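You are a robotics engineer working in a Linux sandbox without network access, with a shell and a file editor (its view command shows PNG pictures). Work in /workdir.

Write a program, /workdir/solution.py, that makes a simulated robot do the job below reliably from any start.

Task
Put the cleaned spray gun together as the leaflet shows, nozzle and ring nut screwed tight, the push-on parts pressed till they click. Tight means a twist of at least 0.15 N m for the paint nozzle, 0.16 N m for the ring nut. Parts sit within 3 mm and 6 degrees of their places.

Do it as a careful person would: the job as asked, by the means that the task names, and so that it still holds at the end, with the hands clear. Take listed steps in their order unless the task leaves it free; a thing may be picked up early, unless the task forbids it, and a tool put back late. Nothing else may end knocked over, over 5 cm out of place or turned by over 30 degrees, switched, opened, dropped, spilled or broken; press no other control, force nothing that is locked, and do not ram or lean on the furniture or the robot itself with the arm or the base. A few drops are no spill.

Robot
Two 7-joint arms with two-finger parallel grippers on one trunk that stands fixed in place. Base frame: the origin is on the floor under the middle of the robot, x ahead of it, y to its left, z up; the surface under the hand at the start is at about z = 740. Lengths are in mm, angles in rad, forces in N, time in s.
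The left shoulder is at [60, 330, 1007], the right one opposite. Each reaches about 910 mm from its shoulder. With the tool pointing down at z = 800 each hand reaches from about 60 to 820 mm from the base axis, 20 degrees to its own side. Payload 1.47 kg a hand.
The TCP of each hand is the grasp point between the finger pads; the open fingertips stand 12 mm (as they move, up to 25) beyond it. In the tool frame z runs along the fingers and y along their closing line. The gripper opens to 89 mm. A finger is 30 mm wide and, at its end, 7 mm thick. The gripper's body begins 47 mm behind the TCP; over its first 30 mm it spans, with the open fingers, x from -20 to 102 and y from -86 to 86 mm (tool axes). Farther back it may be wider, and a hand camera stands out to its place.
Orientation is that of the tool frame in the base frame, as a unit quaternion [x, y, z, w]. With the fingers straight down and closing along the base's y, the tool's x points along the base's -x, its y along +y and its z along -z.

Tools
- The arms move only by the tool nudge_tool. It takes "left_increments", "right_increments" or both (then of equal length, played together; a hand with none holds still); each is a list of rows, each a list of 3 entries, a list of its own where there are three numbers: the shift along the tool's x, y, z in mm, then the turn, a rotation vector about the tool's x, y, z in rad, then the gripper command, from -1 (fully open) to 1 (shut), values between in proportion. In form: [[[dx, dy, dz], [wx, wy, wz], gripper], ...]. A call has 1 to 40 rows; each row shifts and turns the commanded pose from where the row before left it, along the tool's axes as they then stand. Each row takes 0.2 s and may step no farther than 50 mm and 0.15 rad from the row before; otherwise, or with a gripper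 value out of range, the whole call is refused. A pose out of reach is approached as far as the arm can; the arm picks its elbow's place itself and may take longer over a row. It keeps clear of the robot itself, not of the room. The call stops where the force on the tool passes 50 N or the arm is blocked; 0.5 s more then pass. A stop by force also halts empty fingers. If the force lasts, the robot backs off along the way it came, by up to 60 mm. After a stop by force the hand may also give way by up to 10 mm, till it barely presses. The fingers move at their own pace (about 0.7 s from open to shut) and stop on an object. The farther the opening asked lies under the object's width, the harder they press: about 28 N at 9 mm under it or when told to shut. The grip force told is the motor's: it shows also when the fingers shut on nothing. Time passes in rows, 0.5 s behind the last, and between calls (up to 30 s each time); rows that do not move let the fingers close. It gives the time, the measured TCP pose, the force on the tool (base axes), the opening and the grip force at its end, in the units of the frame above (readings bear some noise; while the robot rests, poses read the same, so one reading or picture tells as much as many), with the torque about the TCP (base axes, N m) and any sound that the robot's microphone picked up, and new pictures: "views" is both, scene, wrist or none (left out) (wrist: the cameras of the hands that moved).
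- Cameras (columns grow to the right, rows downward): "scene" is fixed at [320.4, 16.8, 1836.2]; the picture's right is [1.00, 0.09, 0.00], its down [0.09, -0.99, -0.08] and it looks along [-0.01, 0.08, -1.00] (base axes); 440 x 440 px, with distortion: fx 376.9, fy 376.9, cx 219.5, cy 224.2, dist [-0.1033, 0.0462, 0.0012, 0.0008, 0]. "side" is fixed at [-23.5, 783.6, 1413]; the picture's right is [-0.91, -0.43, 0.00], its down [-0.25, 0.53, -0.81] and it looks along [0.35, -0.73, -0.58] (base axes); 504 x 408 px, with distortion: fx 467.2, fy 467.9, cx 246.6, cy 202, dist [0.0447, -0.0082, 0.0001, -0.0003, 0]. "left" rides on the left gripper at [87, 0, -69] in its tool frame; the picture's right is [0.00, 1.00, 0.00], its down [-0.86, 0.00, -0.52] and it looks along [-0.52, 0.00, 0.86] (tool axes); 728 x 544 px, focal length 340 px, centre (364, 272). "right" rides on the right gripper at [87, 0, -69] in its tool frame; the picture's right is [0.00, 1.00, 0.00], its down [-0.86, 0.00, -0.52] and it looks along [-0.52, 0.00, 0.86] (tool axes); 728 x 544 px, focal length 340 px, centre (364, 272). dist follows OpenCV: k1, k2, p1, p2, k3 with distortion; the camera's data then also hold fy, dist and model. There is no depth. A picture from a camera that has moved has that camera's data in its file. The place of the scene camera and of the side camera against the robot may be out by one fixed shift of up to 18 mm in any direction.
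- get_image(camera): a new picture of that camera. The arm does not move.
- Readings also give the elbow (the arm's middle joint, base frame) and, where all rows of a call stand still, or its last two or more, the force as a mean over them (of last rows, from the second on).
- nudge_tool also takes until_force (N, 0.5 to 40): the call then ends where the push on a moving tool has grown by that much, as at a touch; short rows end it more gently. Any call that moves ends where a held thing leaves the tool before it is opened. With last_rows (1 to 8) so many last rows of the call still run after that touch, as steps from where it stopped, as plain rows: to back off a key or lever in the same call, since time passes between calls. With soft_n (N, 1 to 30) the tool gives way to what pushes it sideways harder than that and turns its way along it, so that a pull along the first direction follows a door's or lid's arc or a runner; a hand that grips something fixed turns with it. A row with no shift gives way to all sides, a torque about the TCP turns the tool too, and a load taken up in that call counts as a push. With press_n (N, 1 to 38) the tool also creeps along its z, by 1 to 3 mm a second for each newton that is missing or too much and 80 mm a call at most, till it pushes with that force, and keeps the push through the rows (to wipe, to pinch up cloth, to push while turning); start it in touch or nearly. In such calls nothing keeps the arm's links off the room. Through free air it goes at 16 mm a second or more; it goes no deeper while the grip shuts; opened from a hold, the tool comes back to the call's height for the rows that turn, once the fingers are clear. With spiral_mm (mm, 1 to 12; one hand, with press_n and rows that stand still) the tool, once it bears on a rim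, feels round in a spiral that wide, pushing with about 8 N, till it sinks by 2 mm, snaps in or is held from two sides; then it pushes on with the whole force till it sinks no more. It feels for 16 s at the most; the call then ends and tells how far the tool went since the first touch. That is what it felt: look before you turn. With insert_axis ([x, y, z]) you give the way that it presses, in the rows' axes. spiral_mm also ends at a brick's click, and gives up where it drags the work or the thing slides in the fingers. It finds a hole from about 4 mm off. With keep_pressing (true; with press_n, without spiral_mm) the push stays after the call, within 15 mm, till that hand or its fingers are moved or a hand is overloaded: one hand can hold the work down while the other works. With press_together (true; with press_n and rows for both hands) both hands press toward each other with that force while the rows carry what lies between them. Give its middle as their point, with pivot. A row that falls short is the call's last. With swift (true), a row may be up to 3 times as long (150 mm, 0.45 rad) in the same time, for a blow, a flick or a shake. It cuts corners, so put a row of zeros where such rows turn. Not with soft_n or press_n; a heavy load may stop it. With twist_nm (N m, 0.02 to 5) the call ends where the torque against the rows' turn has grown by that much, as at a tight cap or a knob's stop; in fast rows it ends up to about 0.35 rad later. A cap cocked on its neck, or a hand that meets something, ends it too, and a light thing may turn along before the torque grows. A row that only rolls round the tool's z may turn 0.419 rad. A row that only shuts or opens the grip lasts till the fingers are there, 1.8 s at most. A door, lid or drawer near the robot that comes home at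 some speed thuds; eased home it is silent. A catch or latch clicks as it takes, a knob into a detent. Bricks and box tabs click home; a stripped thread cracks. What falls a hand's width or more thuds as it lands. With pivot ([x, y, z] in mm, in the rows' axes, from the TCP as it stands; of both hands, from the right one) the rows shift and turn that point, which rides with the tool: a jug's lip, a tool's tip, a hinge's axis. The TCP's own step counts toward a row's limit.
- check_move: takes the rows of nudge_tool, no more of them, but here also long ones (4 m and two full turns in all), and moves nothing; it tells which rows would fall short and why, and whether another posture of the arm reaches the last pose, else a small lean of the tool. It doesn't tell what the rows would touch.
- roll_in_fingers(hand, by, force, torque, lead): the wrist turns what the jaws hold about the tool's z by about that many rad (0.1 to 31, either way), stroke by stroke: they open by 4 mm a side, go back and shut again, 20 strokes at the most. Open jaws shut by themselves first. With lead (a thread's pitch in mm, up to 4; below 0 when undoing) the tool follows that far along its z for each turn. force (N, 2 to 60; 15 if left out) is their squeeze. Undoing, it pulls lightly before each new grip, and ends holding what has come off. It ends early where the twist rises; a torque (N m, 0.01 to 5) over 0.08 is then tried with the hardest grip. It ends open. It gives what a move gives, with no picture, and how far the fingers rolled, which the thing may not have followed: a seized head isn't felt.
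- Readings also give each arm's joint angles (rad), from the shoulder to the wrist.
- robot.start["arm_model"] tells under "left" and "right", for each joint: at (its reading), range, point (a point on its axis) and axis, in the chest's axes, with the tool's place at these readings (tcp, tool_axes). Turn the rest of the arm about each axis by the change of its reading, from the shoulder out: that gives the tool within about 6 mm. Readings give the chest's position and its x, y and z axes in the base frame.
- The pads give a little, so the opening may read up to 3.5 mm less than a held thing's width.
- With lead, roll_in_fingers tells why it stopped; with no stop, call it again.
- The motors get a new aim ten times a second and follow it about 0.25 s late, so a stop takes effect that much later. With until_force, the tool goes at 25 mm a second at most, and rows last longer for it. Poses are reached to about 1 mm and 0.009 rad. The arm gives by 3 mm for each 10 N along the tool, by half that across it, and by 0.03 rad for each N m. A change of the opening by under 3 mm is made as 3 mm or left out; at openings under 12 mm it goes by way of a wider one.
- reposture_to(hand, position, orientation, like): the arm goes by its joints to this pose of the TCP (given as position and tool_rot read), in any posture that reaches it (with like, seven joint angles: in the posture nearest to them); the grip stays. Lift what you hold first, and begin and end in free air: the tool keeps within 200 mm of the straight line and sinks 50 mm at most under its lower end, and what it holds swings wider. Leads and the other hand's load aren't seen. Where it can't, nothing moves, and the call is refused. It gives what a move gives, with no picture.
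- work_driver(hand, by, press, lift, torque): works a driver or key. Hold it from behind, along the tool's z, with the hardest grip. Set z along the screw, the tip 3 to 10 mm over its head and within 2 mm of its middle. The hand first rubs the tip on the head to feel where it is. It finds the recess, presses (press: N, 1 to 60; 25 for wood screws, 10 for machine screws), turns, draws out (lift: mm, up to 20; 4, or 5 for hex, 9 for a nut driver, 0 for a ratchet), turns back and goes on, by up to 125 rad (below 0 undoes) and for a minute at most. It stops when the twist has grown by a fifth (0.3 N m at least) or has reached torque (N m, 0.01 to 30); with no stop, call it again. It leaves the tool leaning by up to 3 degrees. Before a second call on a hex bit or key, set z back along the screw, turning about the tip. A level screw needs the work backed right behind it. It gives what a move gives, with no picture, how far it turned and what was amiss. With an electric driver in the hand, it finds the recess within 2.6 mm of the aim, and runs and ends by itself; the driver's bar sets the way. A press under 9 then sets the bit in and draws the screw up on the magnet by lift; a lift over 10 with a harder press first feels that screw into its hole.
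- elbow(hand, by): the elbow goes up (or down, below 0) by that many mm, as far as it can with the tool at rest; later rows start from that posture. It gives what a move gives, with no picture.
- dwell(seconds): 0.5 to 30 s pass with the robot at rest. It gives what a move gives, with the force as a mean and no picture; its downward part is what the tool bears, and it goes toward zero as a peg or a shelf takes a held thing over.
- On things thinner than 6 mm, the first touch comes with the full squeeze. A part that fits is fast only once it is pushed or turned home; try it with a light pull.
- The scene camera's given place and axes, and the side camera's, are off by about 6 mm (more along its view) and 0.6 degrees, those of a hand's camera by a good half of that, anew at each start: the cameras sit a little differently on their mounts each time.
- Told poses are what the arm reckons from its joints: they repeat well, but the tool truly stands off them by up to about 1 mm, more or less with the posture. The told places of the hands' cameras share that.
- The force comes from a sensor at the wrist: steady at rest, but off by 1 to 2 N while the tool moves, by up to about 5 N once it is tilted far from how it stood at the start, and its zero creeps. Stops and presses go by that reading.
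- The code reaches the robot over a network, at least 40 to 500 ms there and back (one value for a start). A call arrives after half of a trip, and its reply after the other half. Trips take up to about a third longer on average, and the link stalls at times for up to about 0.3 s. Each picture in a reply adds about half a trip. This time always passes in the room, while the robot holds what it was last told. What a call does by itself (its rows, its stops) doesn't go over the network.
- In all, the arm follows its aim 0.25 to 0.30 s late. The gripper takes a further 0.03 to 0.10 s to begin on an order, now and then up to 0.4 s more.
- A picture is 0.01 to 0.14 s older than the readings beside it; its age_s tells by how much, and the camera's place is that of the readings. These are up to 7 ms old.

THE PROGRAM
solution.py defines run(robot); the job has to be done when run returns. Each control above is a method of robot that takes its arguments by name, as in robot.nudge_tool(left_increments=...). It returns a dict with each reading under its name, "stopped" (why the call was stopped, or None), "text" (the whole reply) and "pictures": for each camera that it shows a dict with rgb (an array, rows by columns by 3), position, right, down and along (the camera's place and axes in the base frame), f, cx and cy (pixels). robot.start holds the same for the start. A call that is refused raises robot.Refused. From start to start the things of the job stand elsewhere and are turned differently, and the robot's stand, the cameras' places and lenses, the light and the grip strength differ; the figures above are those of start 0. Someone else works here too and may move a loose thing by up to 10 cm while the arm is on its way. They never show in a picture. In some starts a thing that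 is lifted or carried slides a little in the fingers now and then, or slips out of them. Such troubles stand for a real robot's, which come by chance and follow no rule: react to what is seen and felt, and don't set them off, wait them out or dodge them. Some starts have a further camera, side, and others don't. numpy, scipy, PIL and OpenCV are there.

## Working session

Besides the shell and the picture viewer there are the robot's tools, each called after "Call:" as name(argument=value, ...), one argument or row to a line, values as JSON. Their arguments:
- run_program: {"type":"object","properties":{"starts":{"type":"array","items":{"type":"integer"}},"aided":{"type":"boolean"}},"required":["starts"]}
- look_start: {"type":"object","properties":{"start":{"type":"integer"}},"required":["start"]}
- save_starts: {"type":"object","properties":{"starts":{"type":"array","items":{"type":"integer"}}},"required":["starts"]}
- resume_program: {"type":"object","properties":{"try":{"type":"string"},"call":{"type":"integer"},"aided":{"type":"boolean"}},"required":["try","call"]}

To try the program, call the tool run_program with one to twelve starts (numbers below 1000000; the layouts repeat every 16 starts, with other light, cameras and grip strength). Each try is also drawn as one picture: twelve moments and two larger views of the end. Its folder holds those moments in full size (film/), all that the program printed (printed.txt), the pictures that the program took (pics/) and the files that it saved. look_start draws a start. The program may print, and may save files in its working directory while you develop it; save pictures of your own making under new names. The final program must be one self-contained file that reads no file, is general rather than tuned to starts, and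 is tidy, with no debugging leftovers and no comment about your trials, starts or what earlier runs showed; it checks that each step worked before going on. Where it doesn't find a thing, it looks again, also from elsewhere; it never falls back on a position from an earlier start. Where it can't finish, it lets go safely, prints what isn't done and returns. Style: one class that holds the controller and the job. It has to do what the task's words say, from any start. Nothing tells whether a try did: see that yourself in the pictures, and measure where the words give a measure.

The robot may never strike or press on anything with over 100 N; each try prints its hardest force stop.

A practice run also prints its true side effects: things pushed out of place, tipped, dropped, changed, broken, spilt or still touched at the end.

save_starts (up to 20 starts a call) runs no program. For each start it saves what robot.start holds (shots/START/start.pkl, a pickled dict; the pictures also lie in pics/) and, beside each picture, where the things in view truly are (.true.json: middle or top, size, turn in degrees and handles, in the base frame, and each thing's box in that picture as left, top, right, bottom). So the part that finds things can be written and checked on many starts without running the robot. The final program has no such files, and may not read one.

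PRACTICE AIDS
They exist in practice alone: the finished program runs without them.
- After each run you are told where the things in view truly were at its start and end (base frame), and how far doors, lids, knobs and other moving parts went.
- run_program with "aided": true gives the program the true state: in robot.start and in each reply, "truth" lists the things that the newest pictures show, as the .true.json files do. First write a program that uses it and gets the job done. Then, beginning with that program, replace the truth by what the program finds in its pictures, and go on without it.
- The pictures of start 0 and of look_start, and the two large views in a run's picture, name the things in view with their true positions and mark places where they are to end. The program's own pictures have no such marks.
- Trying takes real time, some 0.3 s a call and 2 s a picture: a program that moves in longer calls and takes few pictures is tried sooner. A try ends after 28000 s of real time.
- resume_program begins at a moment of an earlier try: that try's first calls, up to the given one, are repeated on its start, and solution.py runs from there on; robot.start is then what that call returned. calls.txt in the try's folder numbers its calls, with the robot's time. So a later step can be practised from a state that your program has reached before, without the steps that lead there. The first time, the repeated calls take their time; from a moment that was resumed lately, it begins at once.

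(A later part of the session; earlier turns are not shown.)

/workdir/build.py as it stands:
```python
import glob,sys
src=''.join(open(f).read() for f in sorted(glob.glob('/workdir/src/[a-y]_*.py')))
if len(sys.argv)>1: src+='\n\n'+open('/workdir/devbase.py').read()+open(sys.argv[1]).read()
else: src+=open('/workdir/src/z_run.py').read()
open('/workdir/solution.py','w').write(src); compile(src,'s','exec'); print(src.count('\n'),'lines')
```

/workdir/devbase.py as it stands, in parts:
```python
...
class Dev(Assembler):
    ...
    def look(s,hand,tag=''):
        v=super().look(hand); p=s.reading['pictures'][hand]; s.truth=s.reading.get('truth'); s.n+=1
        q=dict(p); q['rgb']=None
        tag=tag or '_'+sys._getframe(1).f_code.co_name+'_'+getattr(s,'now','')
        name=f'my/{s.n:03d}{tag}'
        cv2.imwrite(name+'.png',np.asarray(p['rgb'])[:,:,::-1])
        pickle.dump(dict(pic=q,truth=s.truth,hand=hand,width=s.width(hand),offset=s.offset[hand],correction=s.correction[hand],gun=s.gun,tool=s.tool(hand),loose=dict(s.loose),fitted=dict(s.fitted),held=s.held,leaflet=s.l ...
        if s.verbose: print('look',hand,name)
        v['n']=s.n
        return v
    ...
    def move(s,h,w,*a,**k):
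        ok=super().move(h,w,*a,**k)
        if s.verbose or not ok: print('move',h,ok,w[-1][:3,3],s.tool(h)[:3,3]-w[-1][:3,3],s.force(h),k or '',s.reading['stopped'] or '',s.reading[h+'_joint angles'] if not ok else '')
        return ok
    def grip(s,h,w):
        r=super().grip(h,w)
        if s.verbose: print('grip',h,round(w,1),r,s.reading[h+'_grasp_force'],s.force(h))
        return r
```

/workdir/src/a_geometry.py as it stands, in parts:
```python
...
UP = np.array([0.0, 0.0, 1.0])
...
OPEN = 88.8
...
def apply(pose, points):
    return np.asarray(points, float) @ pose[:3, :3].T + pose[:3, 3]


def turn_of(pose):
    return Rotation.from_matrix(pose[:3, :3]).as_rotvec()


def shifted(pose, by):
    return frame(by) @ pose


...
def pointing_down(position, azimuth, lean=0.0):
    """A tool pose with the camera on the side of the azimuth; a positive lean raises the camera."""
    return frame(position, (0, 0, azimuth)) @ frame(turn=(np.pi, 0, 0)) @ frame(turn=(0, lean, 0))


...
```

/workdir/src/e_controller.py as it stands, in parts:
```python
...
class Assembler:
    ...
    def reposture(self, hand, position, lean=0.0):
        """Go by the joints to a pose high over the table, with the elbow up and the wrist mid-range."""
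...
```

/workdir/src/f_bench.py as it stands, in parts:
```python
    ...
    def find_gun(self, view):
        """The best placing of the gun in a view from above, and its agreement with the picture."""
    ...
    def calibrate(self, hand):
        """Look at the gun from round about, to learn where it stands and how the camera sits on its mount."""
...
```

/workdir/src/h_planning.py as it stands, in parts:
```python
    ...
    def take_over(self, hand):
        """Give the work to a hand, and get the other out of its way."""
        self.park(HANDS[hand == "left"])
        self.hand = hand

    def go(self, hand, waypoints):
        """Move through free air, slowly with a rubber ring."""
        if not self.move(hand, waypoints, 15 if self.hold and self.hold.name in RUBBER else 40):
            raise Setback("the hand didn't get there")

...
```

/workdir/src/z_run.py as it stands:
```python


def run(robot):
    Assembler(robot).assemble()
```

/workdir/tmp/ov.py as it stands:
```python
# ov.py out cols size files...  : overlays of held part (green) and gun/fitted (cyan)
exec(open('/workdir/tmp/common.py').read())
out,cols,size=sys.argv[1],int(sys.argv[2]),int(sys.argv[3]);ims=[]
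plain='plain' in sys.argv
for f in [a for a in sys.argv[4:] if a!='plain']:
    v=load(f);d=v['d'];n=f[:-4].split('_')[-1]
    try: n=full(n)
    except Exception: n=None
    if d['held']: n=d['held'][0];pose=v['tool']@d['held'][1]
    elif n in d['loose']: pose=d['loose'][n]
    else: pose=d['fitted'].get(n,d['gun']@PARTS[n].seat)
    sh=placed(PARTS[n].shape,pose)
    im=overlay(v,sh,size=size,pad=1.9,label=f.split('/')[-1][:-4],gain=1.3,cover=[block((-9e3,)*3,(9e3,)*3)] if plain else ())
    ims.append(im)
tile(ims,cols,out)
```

View /workdir/tmp/a.png

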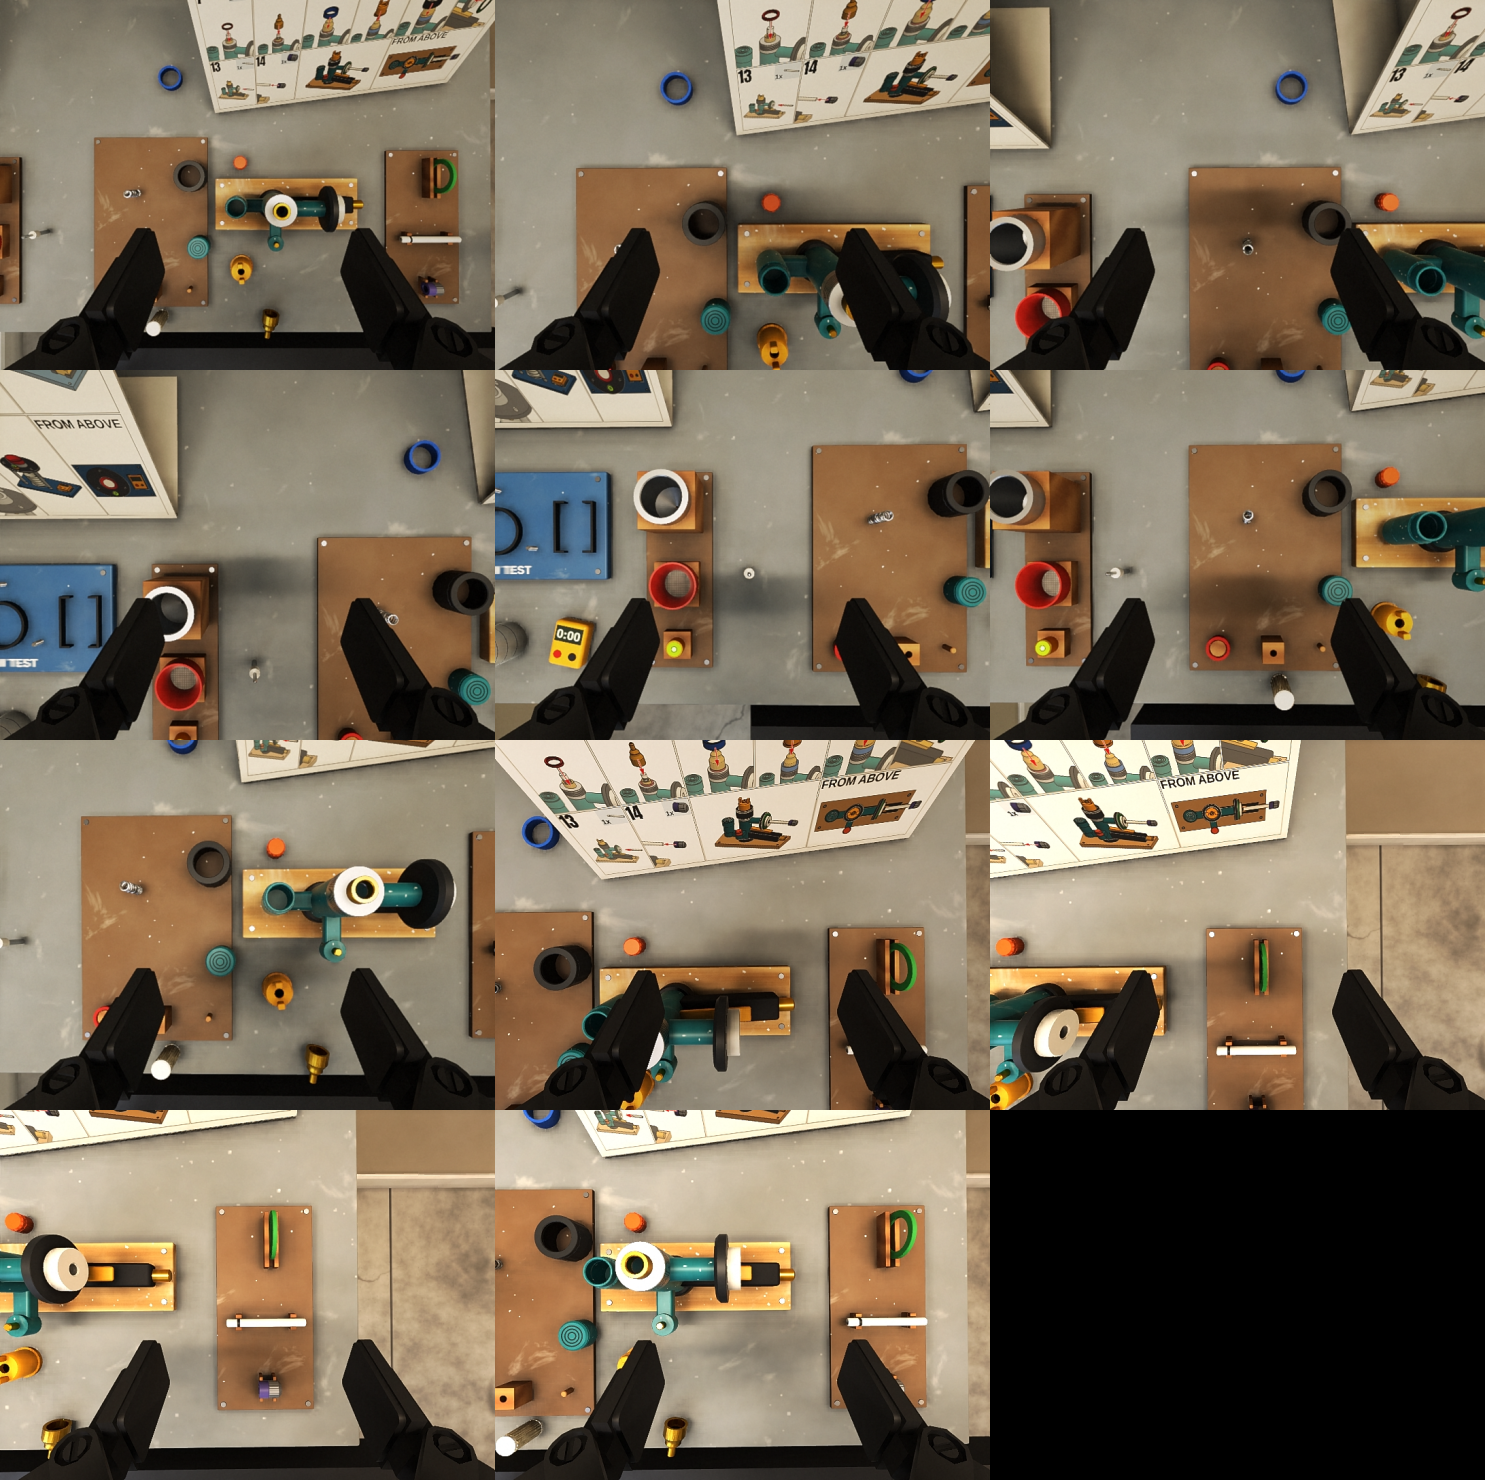

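```bash
cd /workdir && sed -i 's/held=s.held,/held=s.hold,/' devbase.py && sed -i "s/if d\['held'\]: n=d\['held'\]\[0\];pose=v\['tool'\]@d\['held'\]\[1\]/if d['held']: n=d['held'][0];pose=v['tool']@d['held'][1]/" tmp/ov.py && python3 - <<'E'
import re
s=open('/workdir/devbase.py').read()
s=s.replace("held=s.hold,","held=tuple(s.hold) if s.hold else None,")
open('/workdir/devbase.py','w').write(s)
E
cat > tmp/d6.py <<'E'
def run(robot):
    j=Dev(robot);j.verbose=False
    try:
        j.take_over('left');j.grip('left',OPEN)
        j.reposture('left',(420,100,1060),0.54)
        v=j.look('left','_top'); j.gun,sc=j.find_gun(v); print(j.gun[:3,3],turn_of(j.gun),sc,time.time()-j.t0)
        for h,ys in(('left',(100,250,400)),('right',(-80,-250))):
            j.take_over(h)
            j.go(h,[pointing_down(j.gun[:3,3]+(0,0,320),0)])
            g=j.calibrate(h);print(h,j.correction[h][:3,3],turn_of(j.correction[h])*1000,g[:3,3],turn_of(g)*1000,time.time()-j.t0)
            if h=='left': j.gun=g
            else: j.offset[h]=j.gun[:3,3]-g[:3,3]
            j.move(h,[shifted(j.aim[h],50*UP)])
            for x,yy in((80,ys),(-90,ys[::-1])):
                for y in yy:
                    p=apply(j.gun,(x,y,215));p[0]=max(p[0],360)
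                    j.move(h,[pointing_down(p,0,0.54)]);j.look(h,'_survey')
        print(time.time()-j.t0,j.reading['time'])
    except Exception: traceback.print_exc(file=sys.stdout)
E
python3 build.py tmp/d6.py
```

```text
1387 lines
```

Call:
run_program(
  starts=[16,17,18,19,20,21,22,23],
  aided=true,
)

```text
start 16: the program ran to its end; ended at 90 s after 59 calls; force stops 0; side effects: none; picture: runs/021_start16/film.png
truly, at the start (base frame, mm): valve spring middle [444.0, 301.0, 764.0], turned 54.0 degrees; valve stem middle [375.0, 466.0, 766.0], turned -78.0 degrees; nozzle seal middle [275.0, 340.0, 757.0], turned -90.0 degrees; air baffle middle [651.0, 242.0, 746.0], turned 82.0 degrees; air cap middle [312.0, 114.0, 761.0], turned 6.0 degrees; air filter middle [223.0, 259.0, 761.0], turned 179.0 degrees; paint nozzle middle [212.0, 66.0, 754.0], turned -100.0 degrees; ring nut middle [474.0, 201.0, 760.0], turned -40.0 degrees; filter cover middle [351.0, 188.0, 756.0], turned 57.0 degrees; fan knob middle [498.0, 116.0, 748.0], turned 22.0 degrees; cup gasket middle [473.0, -217.0, 775.0], turned -180.0 degrees; suction tube middle [364.0, -210.0, 763.0], turned 0.0 degrees; tube strainer middle [281.0, -214.0, 764.0], turned 180.0 degrees; leaflet middle [711.0, -34.0, 873.0], turned -83.0 degrees; flow cup middle [460.0, 560.0, 781.0], turned -90.0 degrees; paint sieve middle [360.0, 560.0, 762.0], turned -90.0 degrees
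truly, at the end (base frame, mm): valve spring middle [444.0, 301.0, 764.0], turned 54.0 degrees; valve stem middle [375.0, 466.0, 766.0], turned -78.0 degrees; nozzle seal middle [275.0, 340.0, 757.0], turned -90.0 degrees; air baffle middle [651.0, 242.0, 746.0], turned 82.0 degrees; air cap middle [312.0, 114.0, 761.0], turned 6.0 degrees; air filter middle [223.0, 259.0, 761.0], turned 179.0 degrees; paint nozzle middle [212.0, 66.0, 754.0], turned -100.0 degrees; ring nut middle [474.0, 201.0, 760.0], turned -40.0 degrees; filter cover middle [351.0, 188.0, 756.0], turned 57.0 degrees; fan knob middle [498.0, 116.0, 748.0], turned 22.0 degrees; cup gasket middle [473.0, -217.0, 775.0], turned -180.0 degrees; suction tube middle [364.0, -210.0, 763.0], turned 0.0 degrees; tube strainer middle [281.0, -214.0, 764.0], turned 180.0 degrees; flow cup middle [460.0, 560.0, 781.0], turned -90.0 degrees; paint sieve middle [360.0, 560.0, 762.0], turned -90.0 degrees; leaflet middle [711.0, -34.0, 873.0], turned -83.0 degrees

start 17: the program ran to its end; ended at 103 s after 59 calls; force stops 0; side effects: none; picture: runs/021_start17/film.png
truly, at the start (base frame, mm): valve spring middle [595.0, 234.0, 764.0], turned -30.0 degrees; valve stem middle [660.0, 14.0, 766.0], turned 148.0 degrees; nozzle seal middle [375.0, 290.0, 757.0], turned -90.0 degrees; air baffle middle [445.0, -49.0, 746.0], turned 46.0 degrees; air cap middle [361.0, 406.0, 761.0], turned -173.0 degrees; air filter middle [548.0, 212.0, 767.0], turned 101.0 degrees; paint nozzle middle [567.0, -153.0, 751.0], turned 104.0 degrees; ring nut middle [411.0, -143.0, 754.0], turned -165.0 degrees; filter cover middle [427.0, 59.0, 750.0], turned 19.0 degrees; fan knob middle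 [310.0, 213.0, 748.0], turned 143.0 degrees; cup gasket middle [573.0, -267.0, 775.0], turned 180.0 degrees; suction tube middle [464.0, -260.0, 763.0], turned 0.0 degrees; tube strainer middle [381.0, -264.0, 764.0], turned 180.0 degrees; bubble level middle [380.0, 510.0, 759.0], turned -90.0 degrees; paint sieve middle [460.0, 510.0, 762.0], turned -90.0 degrees; flow cup middle [560.0, 510.0, 781.0], turned -90.0 degrees
truly, at the end (base frame, mm): valve spring middle [595.0, 234.0, 764.0], turned -30.0 degrees; valve stem middle [660.0, 14.0, 766.0], turned 148.0 degrees; nozzle seal middle [375.0, 290.0, 757.0], turned -90.0 degrees; air baffle middle [445.0, -49.0, 746.0], turned 46.0 degrees; air cap middle [361.0, 406.0, 761.0], turned -173.0 degrees; air filter middle [548.0, 212.0, 767.0], turned 101.0 degrees; paint nozzle middle [567.0, -153.0, 751.0], turned 104.0 degrees; ring nut middle [411.0, -143.0, 754.0], turned -165.0 degrees; filter cover middle [427.0, 59.0, 750.0], turned 19.0 degrees; fan knob middle [310.0, 213.0, 748.0], turned 143.0 degrees; cup gasket middle [573.0, -267.0, 775.0], turned 180.0 degrees; suction tube middle [464.0, -260.0, 763.0], turned 0.0 degrees; tube strainer middle [381.0, -264.0, 764.0], turned 180.0 degrees; bubble level middle [380.0, 510.0, 759.0], turned -90.0 degrees; paint sieve middle [460.0, 510.0, 762.0], turned -90.0 degrees; flow cup middle [560.0, 510.0, 781.0], turned -90.0 degrees

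start 18: the program ran to its end; ended at 97 s after 59 calls; force stops 0; side effects: none; picture: runs/021_start18/film.png
truly, at the start (base frame, mm): valve spring middle [291.0, 503.0, 758.0], turned 127.0 degrees; valve stem middle [368.0, 521.0, 766.0], turned -156.0 degrees; nozzle seal middle [275.0, 440.0, 757.0], turned -90.0 degrees; air baffle middle [433.0, 331.0, 752.0], turned 30.0 degrees; air cap middle [228.0, 292.0, 765.0], turned -99.0 degrees; air filter middle [483.0, 227.0, 761.0], turned -6.0 degrees; paint nozzle middle [557.0, 232.0, 754.0], turned 166.0 degrees; ring nut middle [515.0, 141.0, 754.0], turned 62.0 degrees; filter cover middle [259.0, 116.0, 750.0], turned 126.0 degrees; fan knob middle [512.0, 25.0, 748.0], turned 36.0 degrees; cup gasket middle [473.0, -117.0, 775.0], turned -180.0 degrees; suction tube middle [364.0, -110.0, 763.0], turned 0.0 degrees; tube strainer middle [281.0, -114.0, 764.0], turned 180.0 degrees; flow cup middle [460.0, 660.0, 781.0], turned -90.0 degrees; paint sieve middle [360.0, 660.0, 762.0], turned -90.0 degrees; leaflet middle [711.0, 143.0, 873.0], turned -86.0 degrees
truly, at the end (base frame, mm): valve spring middle [291.0, 503.0, 758.0], turned 127.0 degrees; valve stem middle [368.0, 521.0, 766.0], turned -156.0 degrees; nozzle seal middle [275.0, 440.0, 757.0], turned -90.0 degrees; air baffle middle [433.0, 331.0, 752.0], turned 30.0 degrees; air cap middle [228.0, 292.0, 765.0], turned -99.0 degrees; air filter middle [483.0, 227.0, 761.0], turned -6.0 degrees; paint nozzle middle [557.0, 232.0, 754.0], turned 166.0 degrees; ring nut middle [515.0, 141.0, 754.0], turned 62.0 degrees; filter cover middle [259.0, 116.0, 750.0], turned 126.0 degrees; fan knob middle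 [512.0, 25.0, 748.0], turned 36.0 degrees; cup gasket middle [473.0, -117.0, 775.0], turned -180.0 degrees; suction tube middle [364.0, -110.0, 763.0], turned 0.0 degrees; tube strainer middle [281.0, -114.0, 764.0], turned 180.0 degrees; leaflet middle [711.0, 143.0, 873.0], turned -86.0 degrees; flow cup middle [460.0, 660.0, 781.0], turned -90.0 degrees; paint sieve middle [360.0, 660.0, 762.0], turned -90.0 degrees

start 19: the program ran to its end; ended at 114 s after 59 calls; force stops 0; side effects: none; picture: runs/021_start19/film.png
truly, at the start (base frame, mm): valve spring middle [473.0, 211.0, 764.0], turned 81.0 degrees; valve stem middle [476.0, 99.0, 772.0], turned 140.0 degrees; nozzle seal middle [325.0, 240.0, 757.0], turned -90.0 degrees; air baffle middle [362.0, 13.0, 746.0], turned -118.0 degrees; air cap middle [646.0, 278.0, 761.0], turned 146.0 degrees; air filter middle [561.0, 201.0, 767.0], turned 96.0 degrees; paint nozzle middle [514.0, 323.0, 754.0], turned 43.0 degrees; ring nut middle [420.0, 153.0, 760.0], turned -85.0 degrees; filter cover middle [331.0, 357.0, 750.0], turned 12.0 degrees; fan knob middle [534.0, -13.0, 748.0], turned 62.0 degrees; cup gasket middle [523.0, -317.0, 775.0], turned -180.0 degrees; suction tube middle [414.0, -310.0, 763.0], turned 0.0 degrees; tube strainer middle [331.0, -314.0, 764.0], turned 180.0 degrees; flow cup middle [510.0, 460.0, 781.0], turned -90.0 degrees; paint sieve middle [410.0, 460.0, 762.0], turned -90.0 degrees; bubble level middle [330.0, 460.0, 759.0], turned -90.0 degrees
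truly, at the end (base frame, mm): valve spring middle [473.0, 211.0, 764.0], turned 81.0 degrees; valve stem middle [476.0, 99.0, 772.0], turned 140.0 degrees; nozzle seal middle [325.0, 240.0, 757.0], turned -90.0 degrees; air baffle middle [362.0, 13.0, 746.0], turned -118.0 degrees; air cap middle [646.0, 278.0, 761.0], turned 146.0 degrees; air filter middle [561.0, 201.0, 767.0], turned 96.0 degrees; paint nozzle middle [514.0, 323.0, 754.0], turned 43.0 degrees; ring nut middle [420.0, 153.0, 760.0], turned -85.0 degrees; filter cover middle [331.0, 357.0, 750.0], turned 12.0 degrees; fan knob middle [534.0, -13.0, 748.0], turned 62.0 degrees; cup gasket middle [523.0, -317.0, 775.0], turned -180.0 degrees; suction tube middle [414.0, -310.0, 763.0], turned 0.0 degrees; tube strainer middle [331.0, -314.0, 764.0], turned 180.0 degrees; bubble level middle [330.0, 460.0, 759.0], turned -90.0 degrees; paint sieve middle [410.0, 460.0, 762.0], turned -90.0 degrees; flow cup middle [510.0, 460.0, 781.0], turned -90.0 degrees

start 20: the program ran to its end; ended at 104 s after 59 calls; force stops 0; side effects: none; picture: runs/021_start20/film.png
truly, at the start (base frame, mm): valve spring middle [595.0, 60.0, 758.0], turned -148.0 degrees; valve stem middle [485.0, 501.0, 766.0], turned -6.0 degrees; nozzle seal middle [375.0, 390.0, 757.0], turned -90.0 degrees; air baffle middle [595.0, 197.0, 746.0], turned 97.0 degrees; air cap middle [483.0, 345.0, 767.0], turned -69.0 degrees; air filter middle [552.0, 264.0, 767.0], turned -45.0 degrees; paint nozzle middle [628.0, 466.0, 754.0], turned 59.0 degrees; ring nut middle [412.0, 140.0, 754.0], turned -171.0 degrees; filter cover middle [611.0, 398.0, 756.0], turned -106.0 degrees; fan knob middle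 [344.0, 317.0, 754.0], turned 26.0 degrees; cup gasket middle [573.0, -167.0, 775.0], turned -180.0 degrees; suction tube middle [464.0, -160.0, 763.0], turned 0.0 degrees; tube strainer middle [381.0, -164.0, 764.0], turned 180.0 degrees
truly, at the end (base frame, mm): valve spring middle [595.0, 60.0, 758.0], turned -148.0 degrees; valve stem middle [485.0, 501.0, 766.0], turned -6.0 degrees; nozzle seal middle [375.0, 390.0, 757.0], turned -90.0 degrees; air baffle middle [595.0, 197.0, 746.0], turned 97.0 degrees; air cap middle [483.0, 345.0, 767.0], turned -69.0 degrees; air filter middle [552.0, 264.0, 767.0], turned -45.0 degrees; paint nozzle middle [628.0, 466.0, 754.0], turned 59.0 degrees; ring nut middle [412.0, 140.0, 754.0], turned -171.0 degrees; filter cover middle [611.0, 398.0, 756.0], turned -106.0 degrees; fan knob middle [344.0, 317.0, 754.0], turned 26.0 degrees; cup gasket middle [573.0, -167.0, 775.0], turned -180.0 degrees; suction tube middle [464.0, -160.0, 763.0], turned 0.0 degrees; tube strainer middle [381.0, -164.0, 764.0], turned 180.0 degrees; leaflet middle [781.0, 84.0, 873.0], turned -103.0 degrees; bubble level middle [380.0, 610.0, 759.0], turned -90.0 degrees; paint sieve middle [460.0, 610.0, 762.0], turned -90.0 degrees

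start 21: the program ran to its end; ended at 100 s after 59 calls; force stops 0; side effects: none; picture: runs/021_start21/film.png
truly, at the start (base frame, mm): valve spring middle [581.0, 214.0, 758.0], turned -71.0 degrees; valve stem middle [524.0, -15.0, 766.0], turned -122.0 degrees; nozzle seal middle [275.0, 240.0, 757.0], turned -90.0 degrees; air baffle middle [347.0, 16.0, 746.0], turned -17.0 degrees; air cap middle [319.0, -85.0, 761.0], turned 138.0 degrees; air filter middle [268.0, 5.0, 761.0], turned -103.0 degrees; paint nozzle middle [325.0, -175.0, 754.0], turned 62.0 degrees; ring nut middle [472.0, 169.0, 760.0], turned -173.0 degrees; filter cover middle [630.0, 263.0, 750.0], turned 102.0 degrees; fan knob middle [313.0, 143.0, 754.0], turned -61.0 degrees; cup gasket middle [473.0, -317.0, 775.0], turned 180.0 degrees; suction tube middle [364.0, -310.0, 763.0], turned 0.0 degrees; tube strainer middle [281.0, -314.0, 764.0], turned 180.0 degrees
truly, at the end (base frame, mm): valve spring middle [581.0, 214.0, 758.0], turned -71.0 degrees; valve stem middle [524.0, -15.0, 766.0], turned -122.0 degrees; nozzle seal middle [275.0, 240.0, 757.0], turned -90.0 degrees; air baffle middle [347.0, 16.0, 746.0], turned -17.0 degrees; air cap middle [319.0, -85.0, 761.0], turned 138.0 degrees; air filter middle [268.0, 5.0, 761.0], turned -103.0 degrees; paint nozzle middle [325.0, -175.0, 754.0], turned 62.0 degrees; ring nut middle [472.0, 169.0, 760.0], turned -173.0 degrees; filter cover middle [630.0, 263.0, 750.0], turned 102.0 degrees; fan knob middle [313.0, 143.0, 754.0], turned -61.0 degrees; cup gasket middle [473.0, -317.0, 775.0], turned 180.0 degrees; suction tube middle [364.0, -310.0, 763.0], turned 0.0 degrees; tube strainer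 middle [281.0, -314.0, 764.0], turned 180.0 degrees; flow cup middle [460.0, 460.0, 781.0], turned -90.0 degrees; paint sieve middle [360.0, 460.0, 762.0], turned -90.0 degrees; bubble level middle [280.0, 460.0, 759.0], turned -90.0 degrees

start 22: the program ran to its end; ended at 109 s after 59 calls; force stops 0; side effects: none; picture: runs/021_start22/film.png
truly, at the start (base frame, mm): valve spring middle [300.0, -90.0, 758.0], turned -157.0 degrees; valve stem middle [401.0, -60.0, 766.0], turned -92.0 degrees; nozzle seal middle [325.0, 240.0, 757.0], turned -90.0 degrees; air baffle middle [318.0, -187.0, 746.0], turned 49.0 degrees; air cap middle [441.0, 367.0, 761.0], turned -64.0 degrees; air filter middle [502.0, 360.0, 761.0], turned 32.0 degrees; paint nozzle middle [406.0, -147.0, 754.0], turned -1.0 degrees; ring nut middle [452.0, 179.0, 760.0], turned -75.0 degrees; filter cover middle [544.0, 219.0, 756.0], turned -144.0 degrees; fan knob middle [577.0, -110.0, 748.0], turned 148.0 degrees; cup gasket middle [523.0, -317.0, 775.0], turned -180.0 degrees; suction tube middle [414.0, -310.0, 763.0], turned 0.0 degrees; tube strainer middle [331.0, -314.0, 764.0], turned 180.0 degrees; leaflet middle [768.0, -66.0, 873.0], turned -102.0 degrees
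truly, at the end (base frame, mm): valve spring middle [300.0, -90.0, 758.0], turned -157.0 degrees; valve stem middle [401.0, -60.0, 766.0], turned -92.0 degrees; nozzle seal middle [325.0, 240.0, 757.0], turned -90.0 degrees; air baffle middle [318.0, -187.0, 746.0], turned 49.0 degrees; air cap middle [441.0, 367.0, 761.0], turned -64.0 degrees; air filter middle [502.0, 360.0, 761.0], turned 32.0 degrees; paint nozzle middle [406.0, -147.0, 754.0], turned -1.0 degrees; ring nut middle [452.0, 179.0, 760.0], turned -75.0 degrees; filter cover middle [544.0, 219.0, 756.0], turned -144.0 degrees; fan knob middle [577.0, -110.0, 748.0], turned 148.0 degrees; cup gasket middle [523.0, -317.0, 775.0], turned -180.0 degrees; suction tube middle [414.0, -310.0, 763.0], turned 0.0 degrees; tube strainer middle [331.0, -314.0, 764.0], turned 180.0 degrees; paint sieve middle [410.0, 460.0, 762.0], turned -90.0 degrees; bubble level middle [330.0, 460.0, 759.0], turned -90.0 degrees; flow cup middle [510.0, 460.0, 781.0], turned -90.0 degrees

start 23: the program ran to its end; ended at 97 s after 59 calls; force stops 0; side effects: none; picture: runs/021_start23/film.png
truly, at the start (base frame, mm): valve spring middle [313.0, -39.0, 758.0], turned 94.0 degrees; valve stem middle [353.0, 118.0, 766.0], turned 123.0 degrees; nozzle seal middle [325.0, 390.0, 757.0], turned -90.0 degrees; air baffle middle [561.0, 419.0, 752.0], turned 58.0 degrees; air cap middle [530.0, 344.0, 767.0], turned -26.0 degrees; air filter middle [633.0, 424.0, 761.0], turned 70.0 degrees; paint nozzle middle [383.0, 179.0, 754.0], turned 69.0 degrees; ring nut middle [550.0, 219.0, 760.0], turned 51.0 degrees; filter cover middle [381.0, 284.0, 756.0], turned -179.0 degrees; fan knob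 middle [405.0, 34.0, 748.0], turned 120.0 degrees; cup gasket middle [523.0, -167.0, 775.0], turned -180.0 degrees; suction tube middle [414.0, -160.0, 763.0], turned 0.0 degrees; tube strainer middle [331.0, -164.0, 764.0], turned 180.0 degrees
truly, at the end (base frame, mm): valve spring middle [313.0, -39.0, 758.0], turned 94.0 degrees; valve stem middle [353.0, 118.0, 766.0], turned 123.0 degrees; nozzle seal middle [325.0, 390.0, 757.0], turned -90.0 degrees; air baffle middle [561.0, 419.0, 752.0], turned 58.0 degrees; air cap middle [530.0, 344.0, 767.0], turned -26.0 degrees; air filter middle [633.0, 424.0, 761.0], turned 70.0 degrees; paint nozzle middle [383.0, 179.0, 754.0], turned 69.0 degrees; ring nut middle [550.0, 219.0, 760.0], turned 51.0 degrees; filter cover middle [381.0, 284.0, 756.0], turned -179.0 degrees; fan knob middle [405.0, 34.0, 748.0], turned 120.0 degrees; cup gasket middle [523.0, -167.0, 775.0], turned -180.0 degrees; suction tube middle [414.0, -160.0, 763.0], turned 0.0 degrees; tube strainer middle [331.0, -164.0, 764.0], turned 180.0 degrees; paint sieve middle [410.0, 610.0, 762.0], turned -90.0 degrees; leaflet middle [749.0, 70.0, 873.0], turned -87.0 degrees; flow cup middle [510.0, 610.0, 781.0], turned -90.0 degrees
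```

Call:
run_program(
  starts=[24,25,26,27,28,29,30,31],
  aided=true,
)

```text
start 24: the program ran to its end; ended at 104 s after 59 calls; force stops 0; side effects: none; picture: runs/022_start24/film.png
truly, at the start (base frame, mm): valve spring middle [419.0, -8.0, 758.0], turned 63.0 degrees; valve stem middle [355.0, -138.0, 766.0], turned 42.0 degrees; nozzle seal middle [325.0, 240.0, 757.0], turned -90.0 degrees; air baffle middle [587.0, -146.0, 746.0], turned -77.0 degrees; air cap middle [545.0, 60.0, 764.0], turned -161.0 degrees; air filter middle [484.0, 138.0, 767.0], turned 109.0 degrees; paint nozzle middle [412.0, -196.0, 751.0], turned -7.0 degrees; ring nut middle [343.0, 300.0, 758.0], turned -93.0 degrees; filter cover middle [302.0, -52.0, 750.0], turned 131.0 degrees; fan knob middle [442.0, 83.0, 754.0], turned -131.0 degrees; cup gasket middle [523.0, -317.0, 775.0], turned -180.0 degrees; suction tube middle [414.0, -310.0, 763.0], turned 0.0 degrees; tube strainer middle [331.0, -314.0, 764.0], turned 180.0 degrees
truly, at the end (base frame, mm): valve spring middle [419.0, -8.0, 758.0], turned 63.0 degrees; valve stem middle [355.0, -138.0, 766.0], turned 42.0 degrees; nozzle seal middle [325.0, 240.0, 757.0], turned -90.0 degrees; air baffle middle [587.0, -146.0, 746.0], turned -77.0 degrees; air cap middle [545.0, 60.0, 764.0], turned -161.0 degrees; air filter middle [484.0, 138.0, 767.0], turned 109.0 degrees; paint nozzle middle [412.0, -196.0, 751.0], turned -7.0 degrees; ring nut middle [343.0, 300.0, 758.0], turned -93.0 degrees; filter cover middle [302.0, -52.0, 750.0], turned 131.0 degrees; fan knob middle [442.0, 83.0, 754.0], turned -131.0 degrees; cup gasket middle [523.0, -317.0, 775.0], turned -180.0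 degrees; suction tube middle [414.0, -310.0, 763.0], turned 0.0 degrees; tube strainer middle [331.0, -314.0, 764.0], turned 180.0 degrees; bubble level middle [330.0, 460.0, 759.0], turned -90.0 degrees; paint sieve middle [410.0, 460.0, 762.0], turned -90.0 degrees; flow cup middle [510.0, 460.0, 781.0], turned -90.0 degrees

start 25: the program ran to its end; ended at 98 s after 59 calls; force stops 0; side effects: none; picture: runs/022_start25/film.png
truly, at the start (base frame, mm): valve spring middle [417.0, 201.0, 764.0], turned -35.0 degrees; valve stem middle [346.0, 454.0, 766.0], turned -158.0 degrees; nozzle seal middle [325.0, 340.0, 757.0], turned -90.0 degrees; air baffle middle [542.0, 62.0, 746.0], turned 50.0 degrees; air cap middle [637.0, 382.0, 761.0], turned 12.0 degrees; air filter middle [520.0, 239.0, 767.0], turned -147.0 degrees; paint nozzle middle [376.0, 11.0, 754.0], turned 36.0 degrees; ring nut middle [300.0, 154.0, 758.0], turned 66.0 degrees; filter cover middle [541.0, 372.0, 756.0], turned 30.0 degrees; fan knob middle [396.0, 111.0, 748.0], turned 83.0 degrees; cup gasket middle [523.0, -217.0, 775.0], turned 180.0 degrees; suction tube middle [414.0, -210.0, 763.0], turned 0.0 degrees; tube strainer middle [331.0, -214.0, 764.0], turned 180.0 degrees
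truly, at the end (base frame, mm): valve spring middle [417.0, 201.0, 764.0], turned -35.0 degrees; valve stem middle [346.0, 454.0, 766.0], turned -158.0 degrees; nozzle seal middle [325.0, 340.0, 757.0], turned -90.0 degrees; air baffle middle [542.0, 62.0, 746.0], turned 50.0 degrees; air cap middle [637.0, 382.0, 761.0], turned 12.0 degrees; air filter middle [520.0, 239.0, 767.0], turned -147.0 degrees; paint nozzle middle [376.0, 11.0, 754.0], turned 36.0 degrees; ring nut middle [300.0, 154.0, 758.0], turned 66.0 degrees; filter cover middle [541.0, 372.0, 756.0], turned 30.0 degrees; fan knob middle [396.0, 111.0, 748.0], turned 83.0 degrees; cup gasket middle [523.0, -217.0, 775.0], turned 180.0 degrees; suction tube middle [414.0, -210.0, 763.0], turned 0.0 degrees; tube strainer middle [331.0, -214.0, 764.0], turned 180.0 degrees; bubble level middle [330.0, 560.0, 759.0], turned -90.0 degrees; paint sieve middle [410.0, 560.0, 762.0], turned -90.0 degrees; flow cup middle [510.0, 560.0, 781.0], turned -90.0 degrees

start 26: the program ran to its end; ended at 91 s after 59 calls; force stops 0; side effects: none; picture: runs/022_start26/film.png
truly, at the start (base frame, mm): valve spring middle [298.0, -62.0, 758.0], turned 77.0 degrees; valve stem middle [426.0, 537.0, 766.0], turned 46.0 degrees; nozzle seal middle [275.0, 390.0, 757.0], turned -90.0 degrees; air baffle middle [222.0, 110.0, 746.0], turned -76.0 degrees; air cap middle [317.0, 494.0, 761.0], turned -125.0 degrees; air filter middle [307.0, 342.0, 767.0], turned 2.0 degrees; paint nozzle middle [350.0, 292.0, 760.0], turned 103.0 degrees; ring nut middle [292.0, 31.0, 754.0], turned 86.0 degrees; filter cover middle [475.0, 288.0, 756.0], turned 96.0 degrees; fan knob middle [492.0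, 435.0, 753.0], turned 99.0 degrees; cup gasket middle [473.0, -167.0, 775.0], turned -180.0 degrees; suction tube middle [364.0, -160.0, 763.0], turned 0.0 degrees; tube strainer middle [281.0, -164.0, 764.0], turned 180.0 degrees; flow cup middle [460.0, 610.0, 781.0], turned -90.0 degrees; paint sieve middle [360.0, 610.0, 762.0], turned -90.0 degrees; leaflet middle [671.0, 86.0, 873.0], turned -90.0 degrees
truly, at the end (base frame, mm): valve spring middle [298.0, -62.0, 758.0], turned 77.0 degrees; valve stem middle [426.0, 537.0, 766.0], turned 46.0 degrees; nozzle seal middle [275.0, 390.0, 757.0], turned -90.0 degrees; air baffle middle [222.0, 110.0, 746.0], turned -76.0 degrees; air cap middle [317.0, 494.0, 761.0], turned -125.0 degrees; air filter middle [307.0, 342.0, 767.0], turned 2.0 degrees; paint nozzle middle [350.0, 292.0, 760.0], turned 103.0 degrees; ring nut middle [292.0, 31.0, 754.0], turned 86.0 degrees; filter cover middle [475.0, 288.0, 756.0], turned 96.0 degrees; fan knob middle [492.0, 435.0, 753.0], turned 99.0 degrees; cup gasket middle [473.0, -167.0, 775.0], turned -180.0 degrees; suction tube middle [364.0, -160.0, 763.0], turned 0.0 degrees; tube strainer middle [281.0, -164.0, 764.0], turned 180.0 degrees; leaflet middle [671.0, 86.0, 873.0], turned -90.0 degrees; flow cup middle [460.0, 610.0, 781.0], turned -90.0 degrees; paint sieve middle [360.0, 610.0, 762.0], turned -90.0 degrees

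start 27: the program ran to its end; ended at 93 s after 59 calls; force stops 0; side effects: none; picture: runs/022_start27/film.png
truly, at the start (base frame, mm): valve spring middle [358.0, -42.0, 758.0], turned -110.0 degrees; valve stem middle [319.0, 127.0, 766.0], turned 50.0 degrees; nozzle seal middle [325.0, 390.0, 757.0], turned -90.0 degrees; air baffle middle [314.0, 490.0, 746.0], turned -53.0 degrees; air cap middle [391.0, 68.0, 761.0], turned 166.0 degrees; air filter middle [281.0, 148.0, 761.0], turned -4.0 degrees; paint nozzle middle [289.0, -16.0, 754.0], turned 30.0 degrees; ring nut middle [590.0, 93.0, 754.0], turned -82.0 degrees; filter cover middle [322.0, 76.0, 750.0], turned -165.0 degrees; fan knob middle [690.0, 357.0, 748.0], turned 43.0 degrees; cup gasket middle [523.0, -167.0, 775.0], turned -180.0 degrees; suction tube middle [414.0, -160.0, 763.0], turned 0.0 degrees; tube strainer middle [331.0, -164.0, 764.0], turned 180.0 degrees; leaflet middle [758.0, 34.0, 873.0], turned -83.0 degrees
truly, at the end (base frame, mm): valve spring middle [358.0, -42.0, 758.0], turned -110.0 degrees; valve stem middle [319.0, 127.0, 766.0], turned 50.0 degrees; nozzle seal middle [325.0, 390.0, 757.0], turned -90.0 degrees; air baffle middle [314.0, 490.0, 746.0], turned -53.0 degrees; air cap middle [391.0, 68.0, 761.0], turned 166.0 degrees; air filter middle [281.0, 148.0, 761.0], turned -4.0 degrees; paint nozzle middle [289.0, -16.0, 754.0], turned 30.0 degrees; ring nut middle [590.0, 93.0, 754.0], turned -82.0 degrees; filter cover middle [322.0, 76.0, 750.0], turned -165.0 degrees; fan knob middle [690.0, 357.0, 748.0], turned 43.0 degrees; cup gasket middle [523.0, -167.0, 775.0], turned -180.0 degrees; suction tube middle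 [414.0, -160.0, 763.0], turned 0.0 degrees; tube strainer middle [331.0, -164.0, 764.0], turned 180.0 degrees; bubble level middle [330.0, 610.0, 759.0], turned -90.0 degrees; paint sieve middle [410.0, 610.0, 762.0], turned -90.0 degrees; leaflet middle [758.0, 34.0, 873.0], turned -83.0 degrees

start 28: the program ran to its end; ended at 93 s after 59 calls; force stops 0; side effects: none; picture: runs/022_start28/film.png
truly, at the start (base frame, mm): valve spring middle [412.0, -32.0, 758.0], turned 69.0 degrees; valve stem middle [435.0, 62.0, 766.0], turned -165.0 degrees; nozzle seal middle [375.0, 290.0, 757.0], turned -90.0 degrees; air baffle middle [361.0, 43.0, 746.0], turned -71.0 degrees; air cap middle [325.0, 202.0, 764.0], turned -145.0 degrees; air filter middle [598.0, 267.0, 767.0], turned 152.0 degrees; paint nozzle middle [504.0, 226.0, 760.0], turned 10.0 degrees; ring nut middle [439.0, 391.0, 754.0], turned -2.0 degrees; filter cover middle [593.0, 51.0, 750.0], turned -95.0 degrees; fan knob middle [540.0, 335.0, 753.0], turned 152.0 degrees; cup gasket middle [573.0, -267.0, 775.0], turned -180.0 degrees; suction tube middle [464.0, -260.0, 763.0], turned 0.0 degrees; tube strainer middle [381.0, -264.0, 764.0], turned 180.0 degrees; bubble level middle [380.0, 510.0, 759.0], turned -90.0 degrees
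truly, at the end (base frame, mm): valve spring middle [412.0, -32.0, 758.0], turned 69.0 degrees; valve stem middle [435.0, 62.0, 766.0], turned -165.0 degrees; nozzle seal middle [375.0, 290.0, 757.0], turned -90.0 degrees; air baffle middle [361.0, 43.0, 746.0], turned -71.0 degrees; air cap middle [325.0, 202.0, 764.0], turned -145.0 degrees; air filter middle [598.0, 267.0, 767.0], turned 152.0 degrees; paint nozzle middle [504.0, 226.0, 760.0], turned 10.0 degrees; ring nut middle [439.0, 391.0, 754.0], turned -2.0 degrees; filter cover middle [593.0, 51.0, 750.0], turned -95.0 degrees; fan knob middle [540.0, 335.0, 753.0], turned 152.0 degrees; cup gasket middle [573.0, -267.0, 775.0], turned -180.0 degrees; suction tube middle [464.0, -260.0, 763.0], turned 0.0 degrees; tube strainer middle [381.0, -264.0, 764.0], turned 180.0 degrees; bubble level middle [380.0, 510.0, 759.0], turned -90.0 degrees; paint sieve middle [460.0, 510.0, 762.0], turned -90.0 degrees; flow cup middle [560.0, 510.0, 781.0], turned -90.0 degrees

start 29: the program ran to its end; ended at 107 s after 59 calls; force stops 0; side effects: none; picture: runs/022_start29/film.png
truly, at the start (base frame, mm): valve spring middle [394.0, 66.0, 758.0], turned -105.0 degrees; valve stem middle [462.0, 69.0, 766.0], turned 151.0 degrees; nozzle seal middle [375.0, 290.0, 757.0], turned -90.0 degrees; air baffle middle [573.0, 206.0, 752.0], turned -97.0 degrees; air cap middle [590.0, 320.0, 767.0], turned 75.0 degrees; air filter middle [356.0, 62.0, 761.0], turned 177.0 degrees; paint nozzle middle [602.0, 29.0, 754.0], turned 14.0 degrees; ring nut middle [364.0, 409.0, 754.0], turned -154.0 degrees; filter cover middle [549.0, 407.0, 750.0], turned 77.0 degrees; fan knob middle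 [772.0, 231.0, 748.0], turned -132.0 degrees; cup gasket middle [573.0, -267.0, 775.0], turned -180.0 degrees; suction tube middle [464.0, -260.0, 763.0], turned 0.0 degrees; tube strainer middle [381.0, -264.0, 764.0], turned 180.0 degrees
truly, at the end (base frame, mm): valve spring middle [394.0, 66.0, 758.0], turned -105.0 degrees; valve stem middle [462.0, 69.0, 766.0], turned 151.0 degrees; nozzle seal middle [375.0, 290.0, 757.0], turned -90.0 degrees; air baffle middle [573.0, 206.0, 752.0], turned -97.0 degrees; air cap middle [590.0, 320.0, 767.0], turned 75.0 degrees; air filter middle [356.0, 62.0, 761.0], turned 177.0 degrees; paint nozzle middle [602.0, 29.0, 754.0], turned 14.0 degrees; ring nut middle [364.0, 409.0, 754.0], turned -154.0 degrees; filter cover middle [549.0, 407.0, 750.0], turned 77.0 degrees; fan knob middle [772.0, 231.0, 748.0], turned -132.0 degrees; cup gasket middle [573.0, -267.0, 775.0], turned -180.0 degrees; suction tube middle [464.0, -260.0, 763.0], turned 0.0 degrees; tube strainer middle [381.0, -264.0, 764.0], turned 180.0 degrees; bubble level middle [380.0, 510.0, 759.0], turned -90.0 degrees; paint sieve middle [460.0, 510.0, 762.0], turned -90.0 degrees; flow cup middle [560.0, 510.0, 781.0], turned -90.0 degrees

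start 30: the program ran to its end; ended at 92 s after 59 calls; force stops 0; side effects: none; picture: runs/022_start30/film.png
truly, at the start (base frame, mm): valve spring middle [282.0, 26.0, 758.0], turned -120.0 degrees; valve stem middle [430.0, 430.0, 766.0], turned -133.0 degrees; nozzle seal middle [325.0, 340.0, 757.0], turned -90.0 degrees; air baffle middle [325.0, 171.0, 751.0], turned -90.0 degrees; air cap middle [474.0, 252.0, 767.0], turned 39.0 degrees; air filter middle [409.0, 110.0, 761.0], turned 37.0 degrees; paint nozzle middle [556.0, -24.0, 754.0], turned -107.0 degrees; ring nut middle [390.0, -72.0, 754.0], turned -81.0 degrees; filter cover middle [511.0, 406.0, 750.0], turned 107.0 degrees; fan knob middle [699.0, 367.0, 748.0], turned -89.0 degrees; cup gasket middle [523.0, -217.0, 775.0], turned 180.0 degrees; suction tube middle [414.0, -210.0, 763.0], turned 0.0 degrees; tube strainer middle [331.0, -214.0, 764.0], turned 180.0 degrees; leaflet middle [744.0, 37.0, 873.0], turned -94.0 degrees
truly, at the end (base frame, mm): valve spring middle [282.0, 26.0, 758.0], turned -120.0 degrees; valve stem middle [430.0, 430.0, 766.0], turned -133.0 degrees; nozzle seal middle [325.0, 340.0, 757.0], turned -90.0 degrees; air baffle middle [325.0, 171.0, 751.0], turned -90.0 degrees; air cap middle [474.0, 252.0, 767.0], turned 39.0 degrees; air filter middle [409.0, 110.0, 761.0], turned 37.0 degrees; paint nozzle middle [556.0, -24.0, 754.0], turned -107.0 degrees; ring nut middle [390.0, -72.0, 754.0], turned -81.0 degrees; filter cover middle [511.0, 406.0, 750.0], turned 107.0 degrees; fan knob middle [699.0, 367.0, 748.0], turned -89.0 degrees; cup gasket middle [523.0, -217.0, 775.0], turned 180.0 degrees; suction tube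 middle [414.0, -210.0, 763.0], turned 0.0 degrees; tube strainer middle [331.0, -214.0, 764.0], turned 180.0 degrees; bubble level middle [330.0, 560.0, 759.0], turned -90.0 degrees; paint sieve middle [410.0, 560.0, 762.0], turned -90.0 degrees; flow cup middle [510.0, 560.0, 781.0], turned -90.0 degrees

start 31: the program ran to its end; ended at 104 s after 59 calls; force stops 0; side effects: none; picture: runs/022_start31/film.png
truly, at the start (base frame, mm): valve spring middle [639.0, 154.0, 758.0], turned 144.0 degrees; valve stem middle [443.0, 259.0, 772.0], turned -7.0 degrees; nozzle seal middle [375.0, 390.0, 757.0], turned -90.0 degrees; air baffle middle [607.0, 290.0, 752.0], turned -87.0 degrees; air cap middle [340.0, 133.0, 761.0], turned 147.0 degrees; air filter middle [418.0, 312.0, 767.0], turned 172.0 degrees; paint nozzle middle [536.0, 366.0, 760.0], turned 129.0 degrees; ring nut middle [430.0, 24.0, 754.0], turned 120.0 degrees; filter cover middle [476.0, 497.0, 750.0], turned 6.0 degrees; fan knob middle [605.0, -42.0, 748.0], turned -40.0 degrees; cup gasket middle [573.0, -167.0, 775.0], turned -180.0 degrees; suction tube middle [464.0, -160.0, 763.0], turned 0.0 degrees; tube strainer middle [381.0, -164.0, 764.0], turned 180.0 degrees
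truly, at the end (base frame, mm): valve spring middle [639.0, 154.0, 758.0], turned 144.0 degrees; valve stem middle [443.0, 259.0, 772.0], turned -7.0 degrees; nozzle seal middle [375.0, 390.0, 757.0], turned -90.0 degrees; air baffle middle [607.0, 290.0, 752.0], turned -87.0 degrees; air cap middle [340.0, 133.0, 761.0], turned 147.0 degrees; air filter middle [418.0, 312.0, 767.0], turned 172.0 degrees; paint nozzle middle [536.0, 366.0, 760.0], turned 129.0 degrees; ring nut middle [430.0, 24.0, 754.0], turned 120.0 degrees; filter cover middle [476.0, 497.0, 750.0], turned 6.0 degrees; fan knob middle [605.0, -42.0, 748.0], turned -40.0 degrees; cup gasket middle [573.0, -167.0, 775.0], turned -180.0 degrees; suction tube middle [464.0, -160.0, 763.0], turned 0.0 degrees; tube strainer middle [381.0, -164.0, 764.0], turned 180.0 degrees; bubble level middle [380.0, 610.0, 759.0], turned -90.0 degrees; leaflet middle [801.0, 77.0, 873.0], turned -80.0 degrees; paint sieve middle [460.0, 610.0, 762.0], turned -90.0 degrees
```

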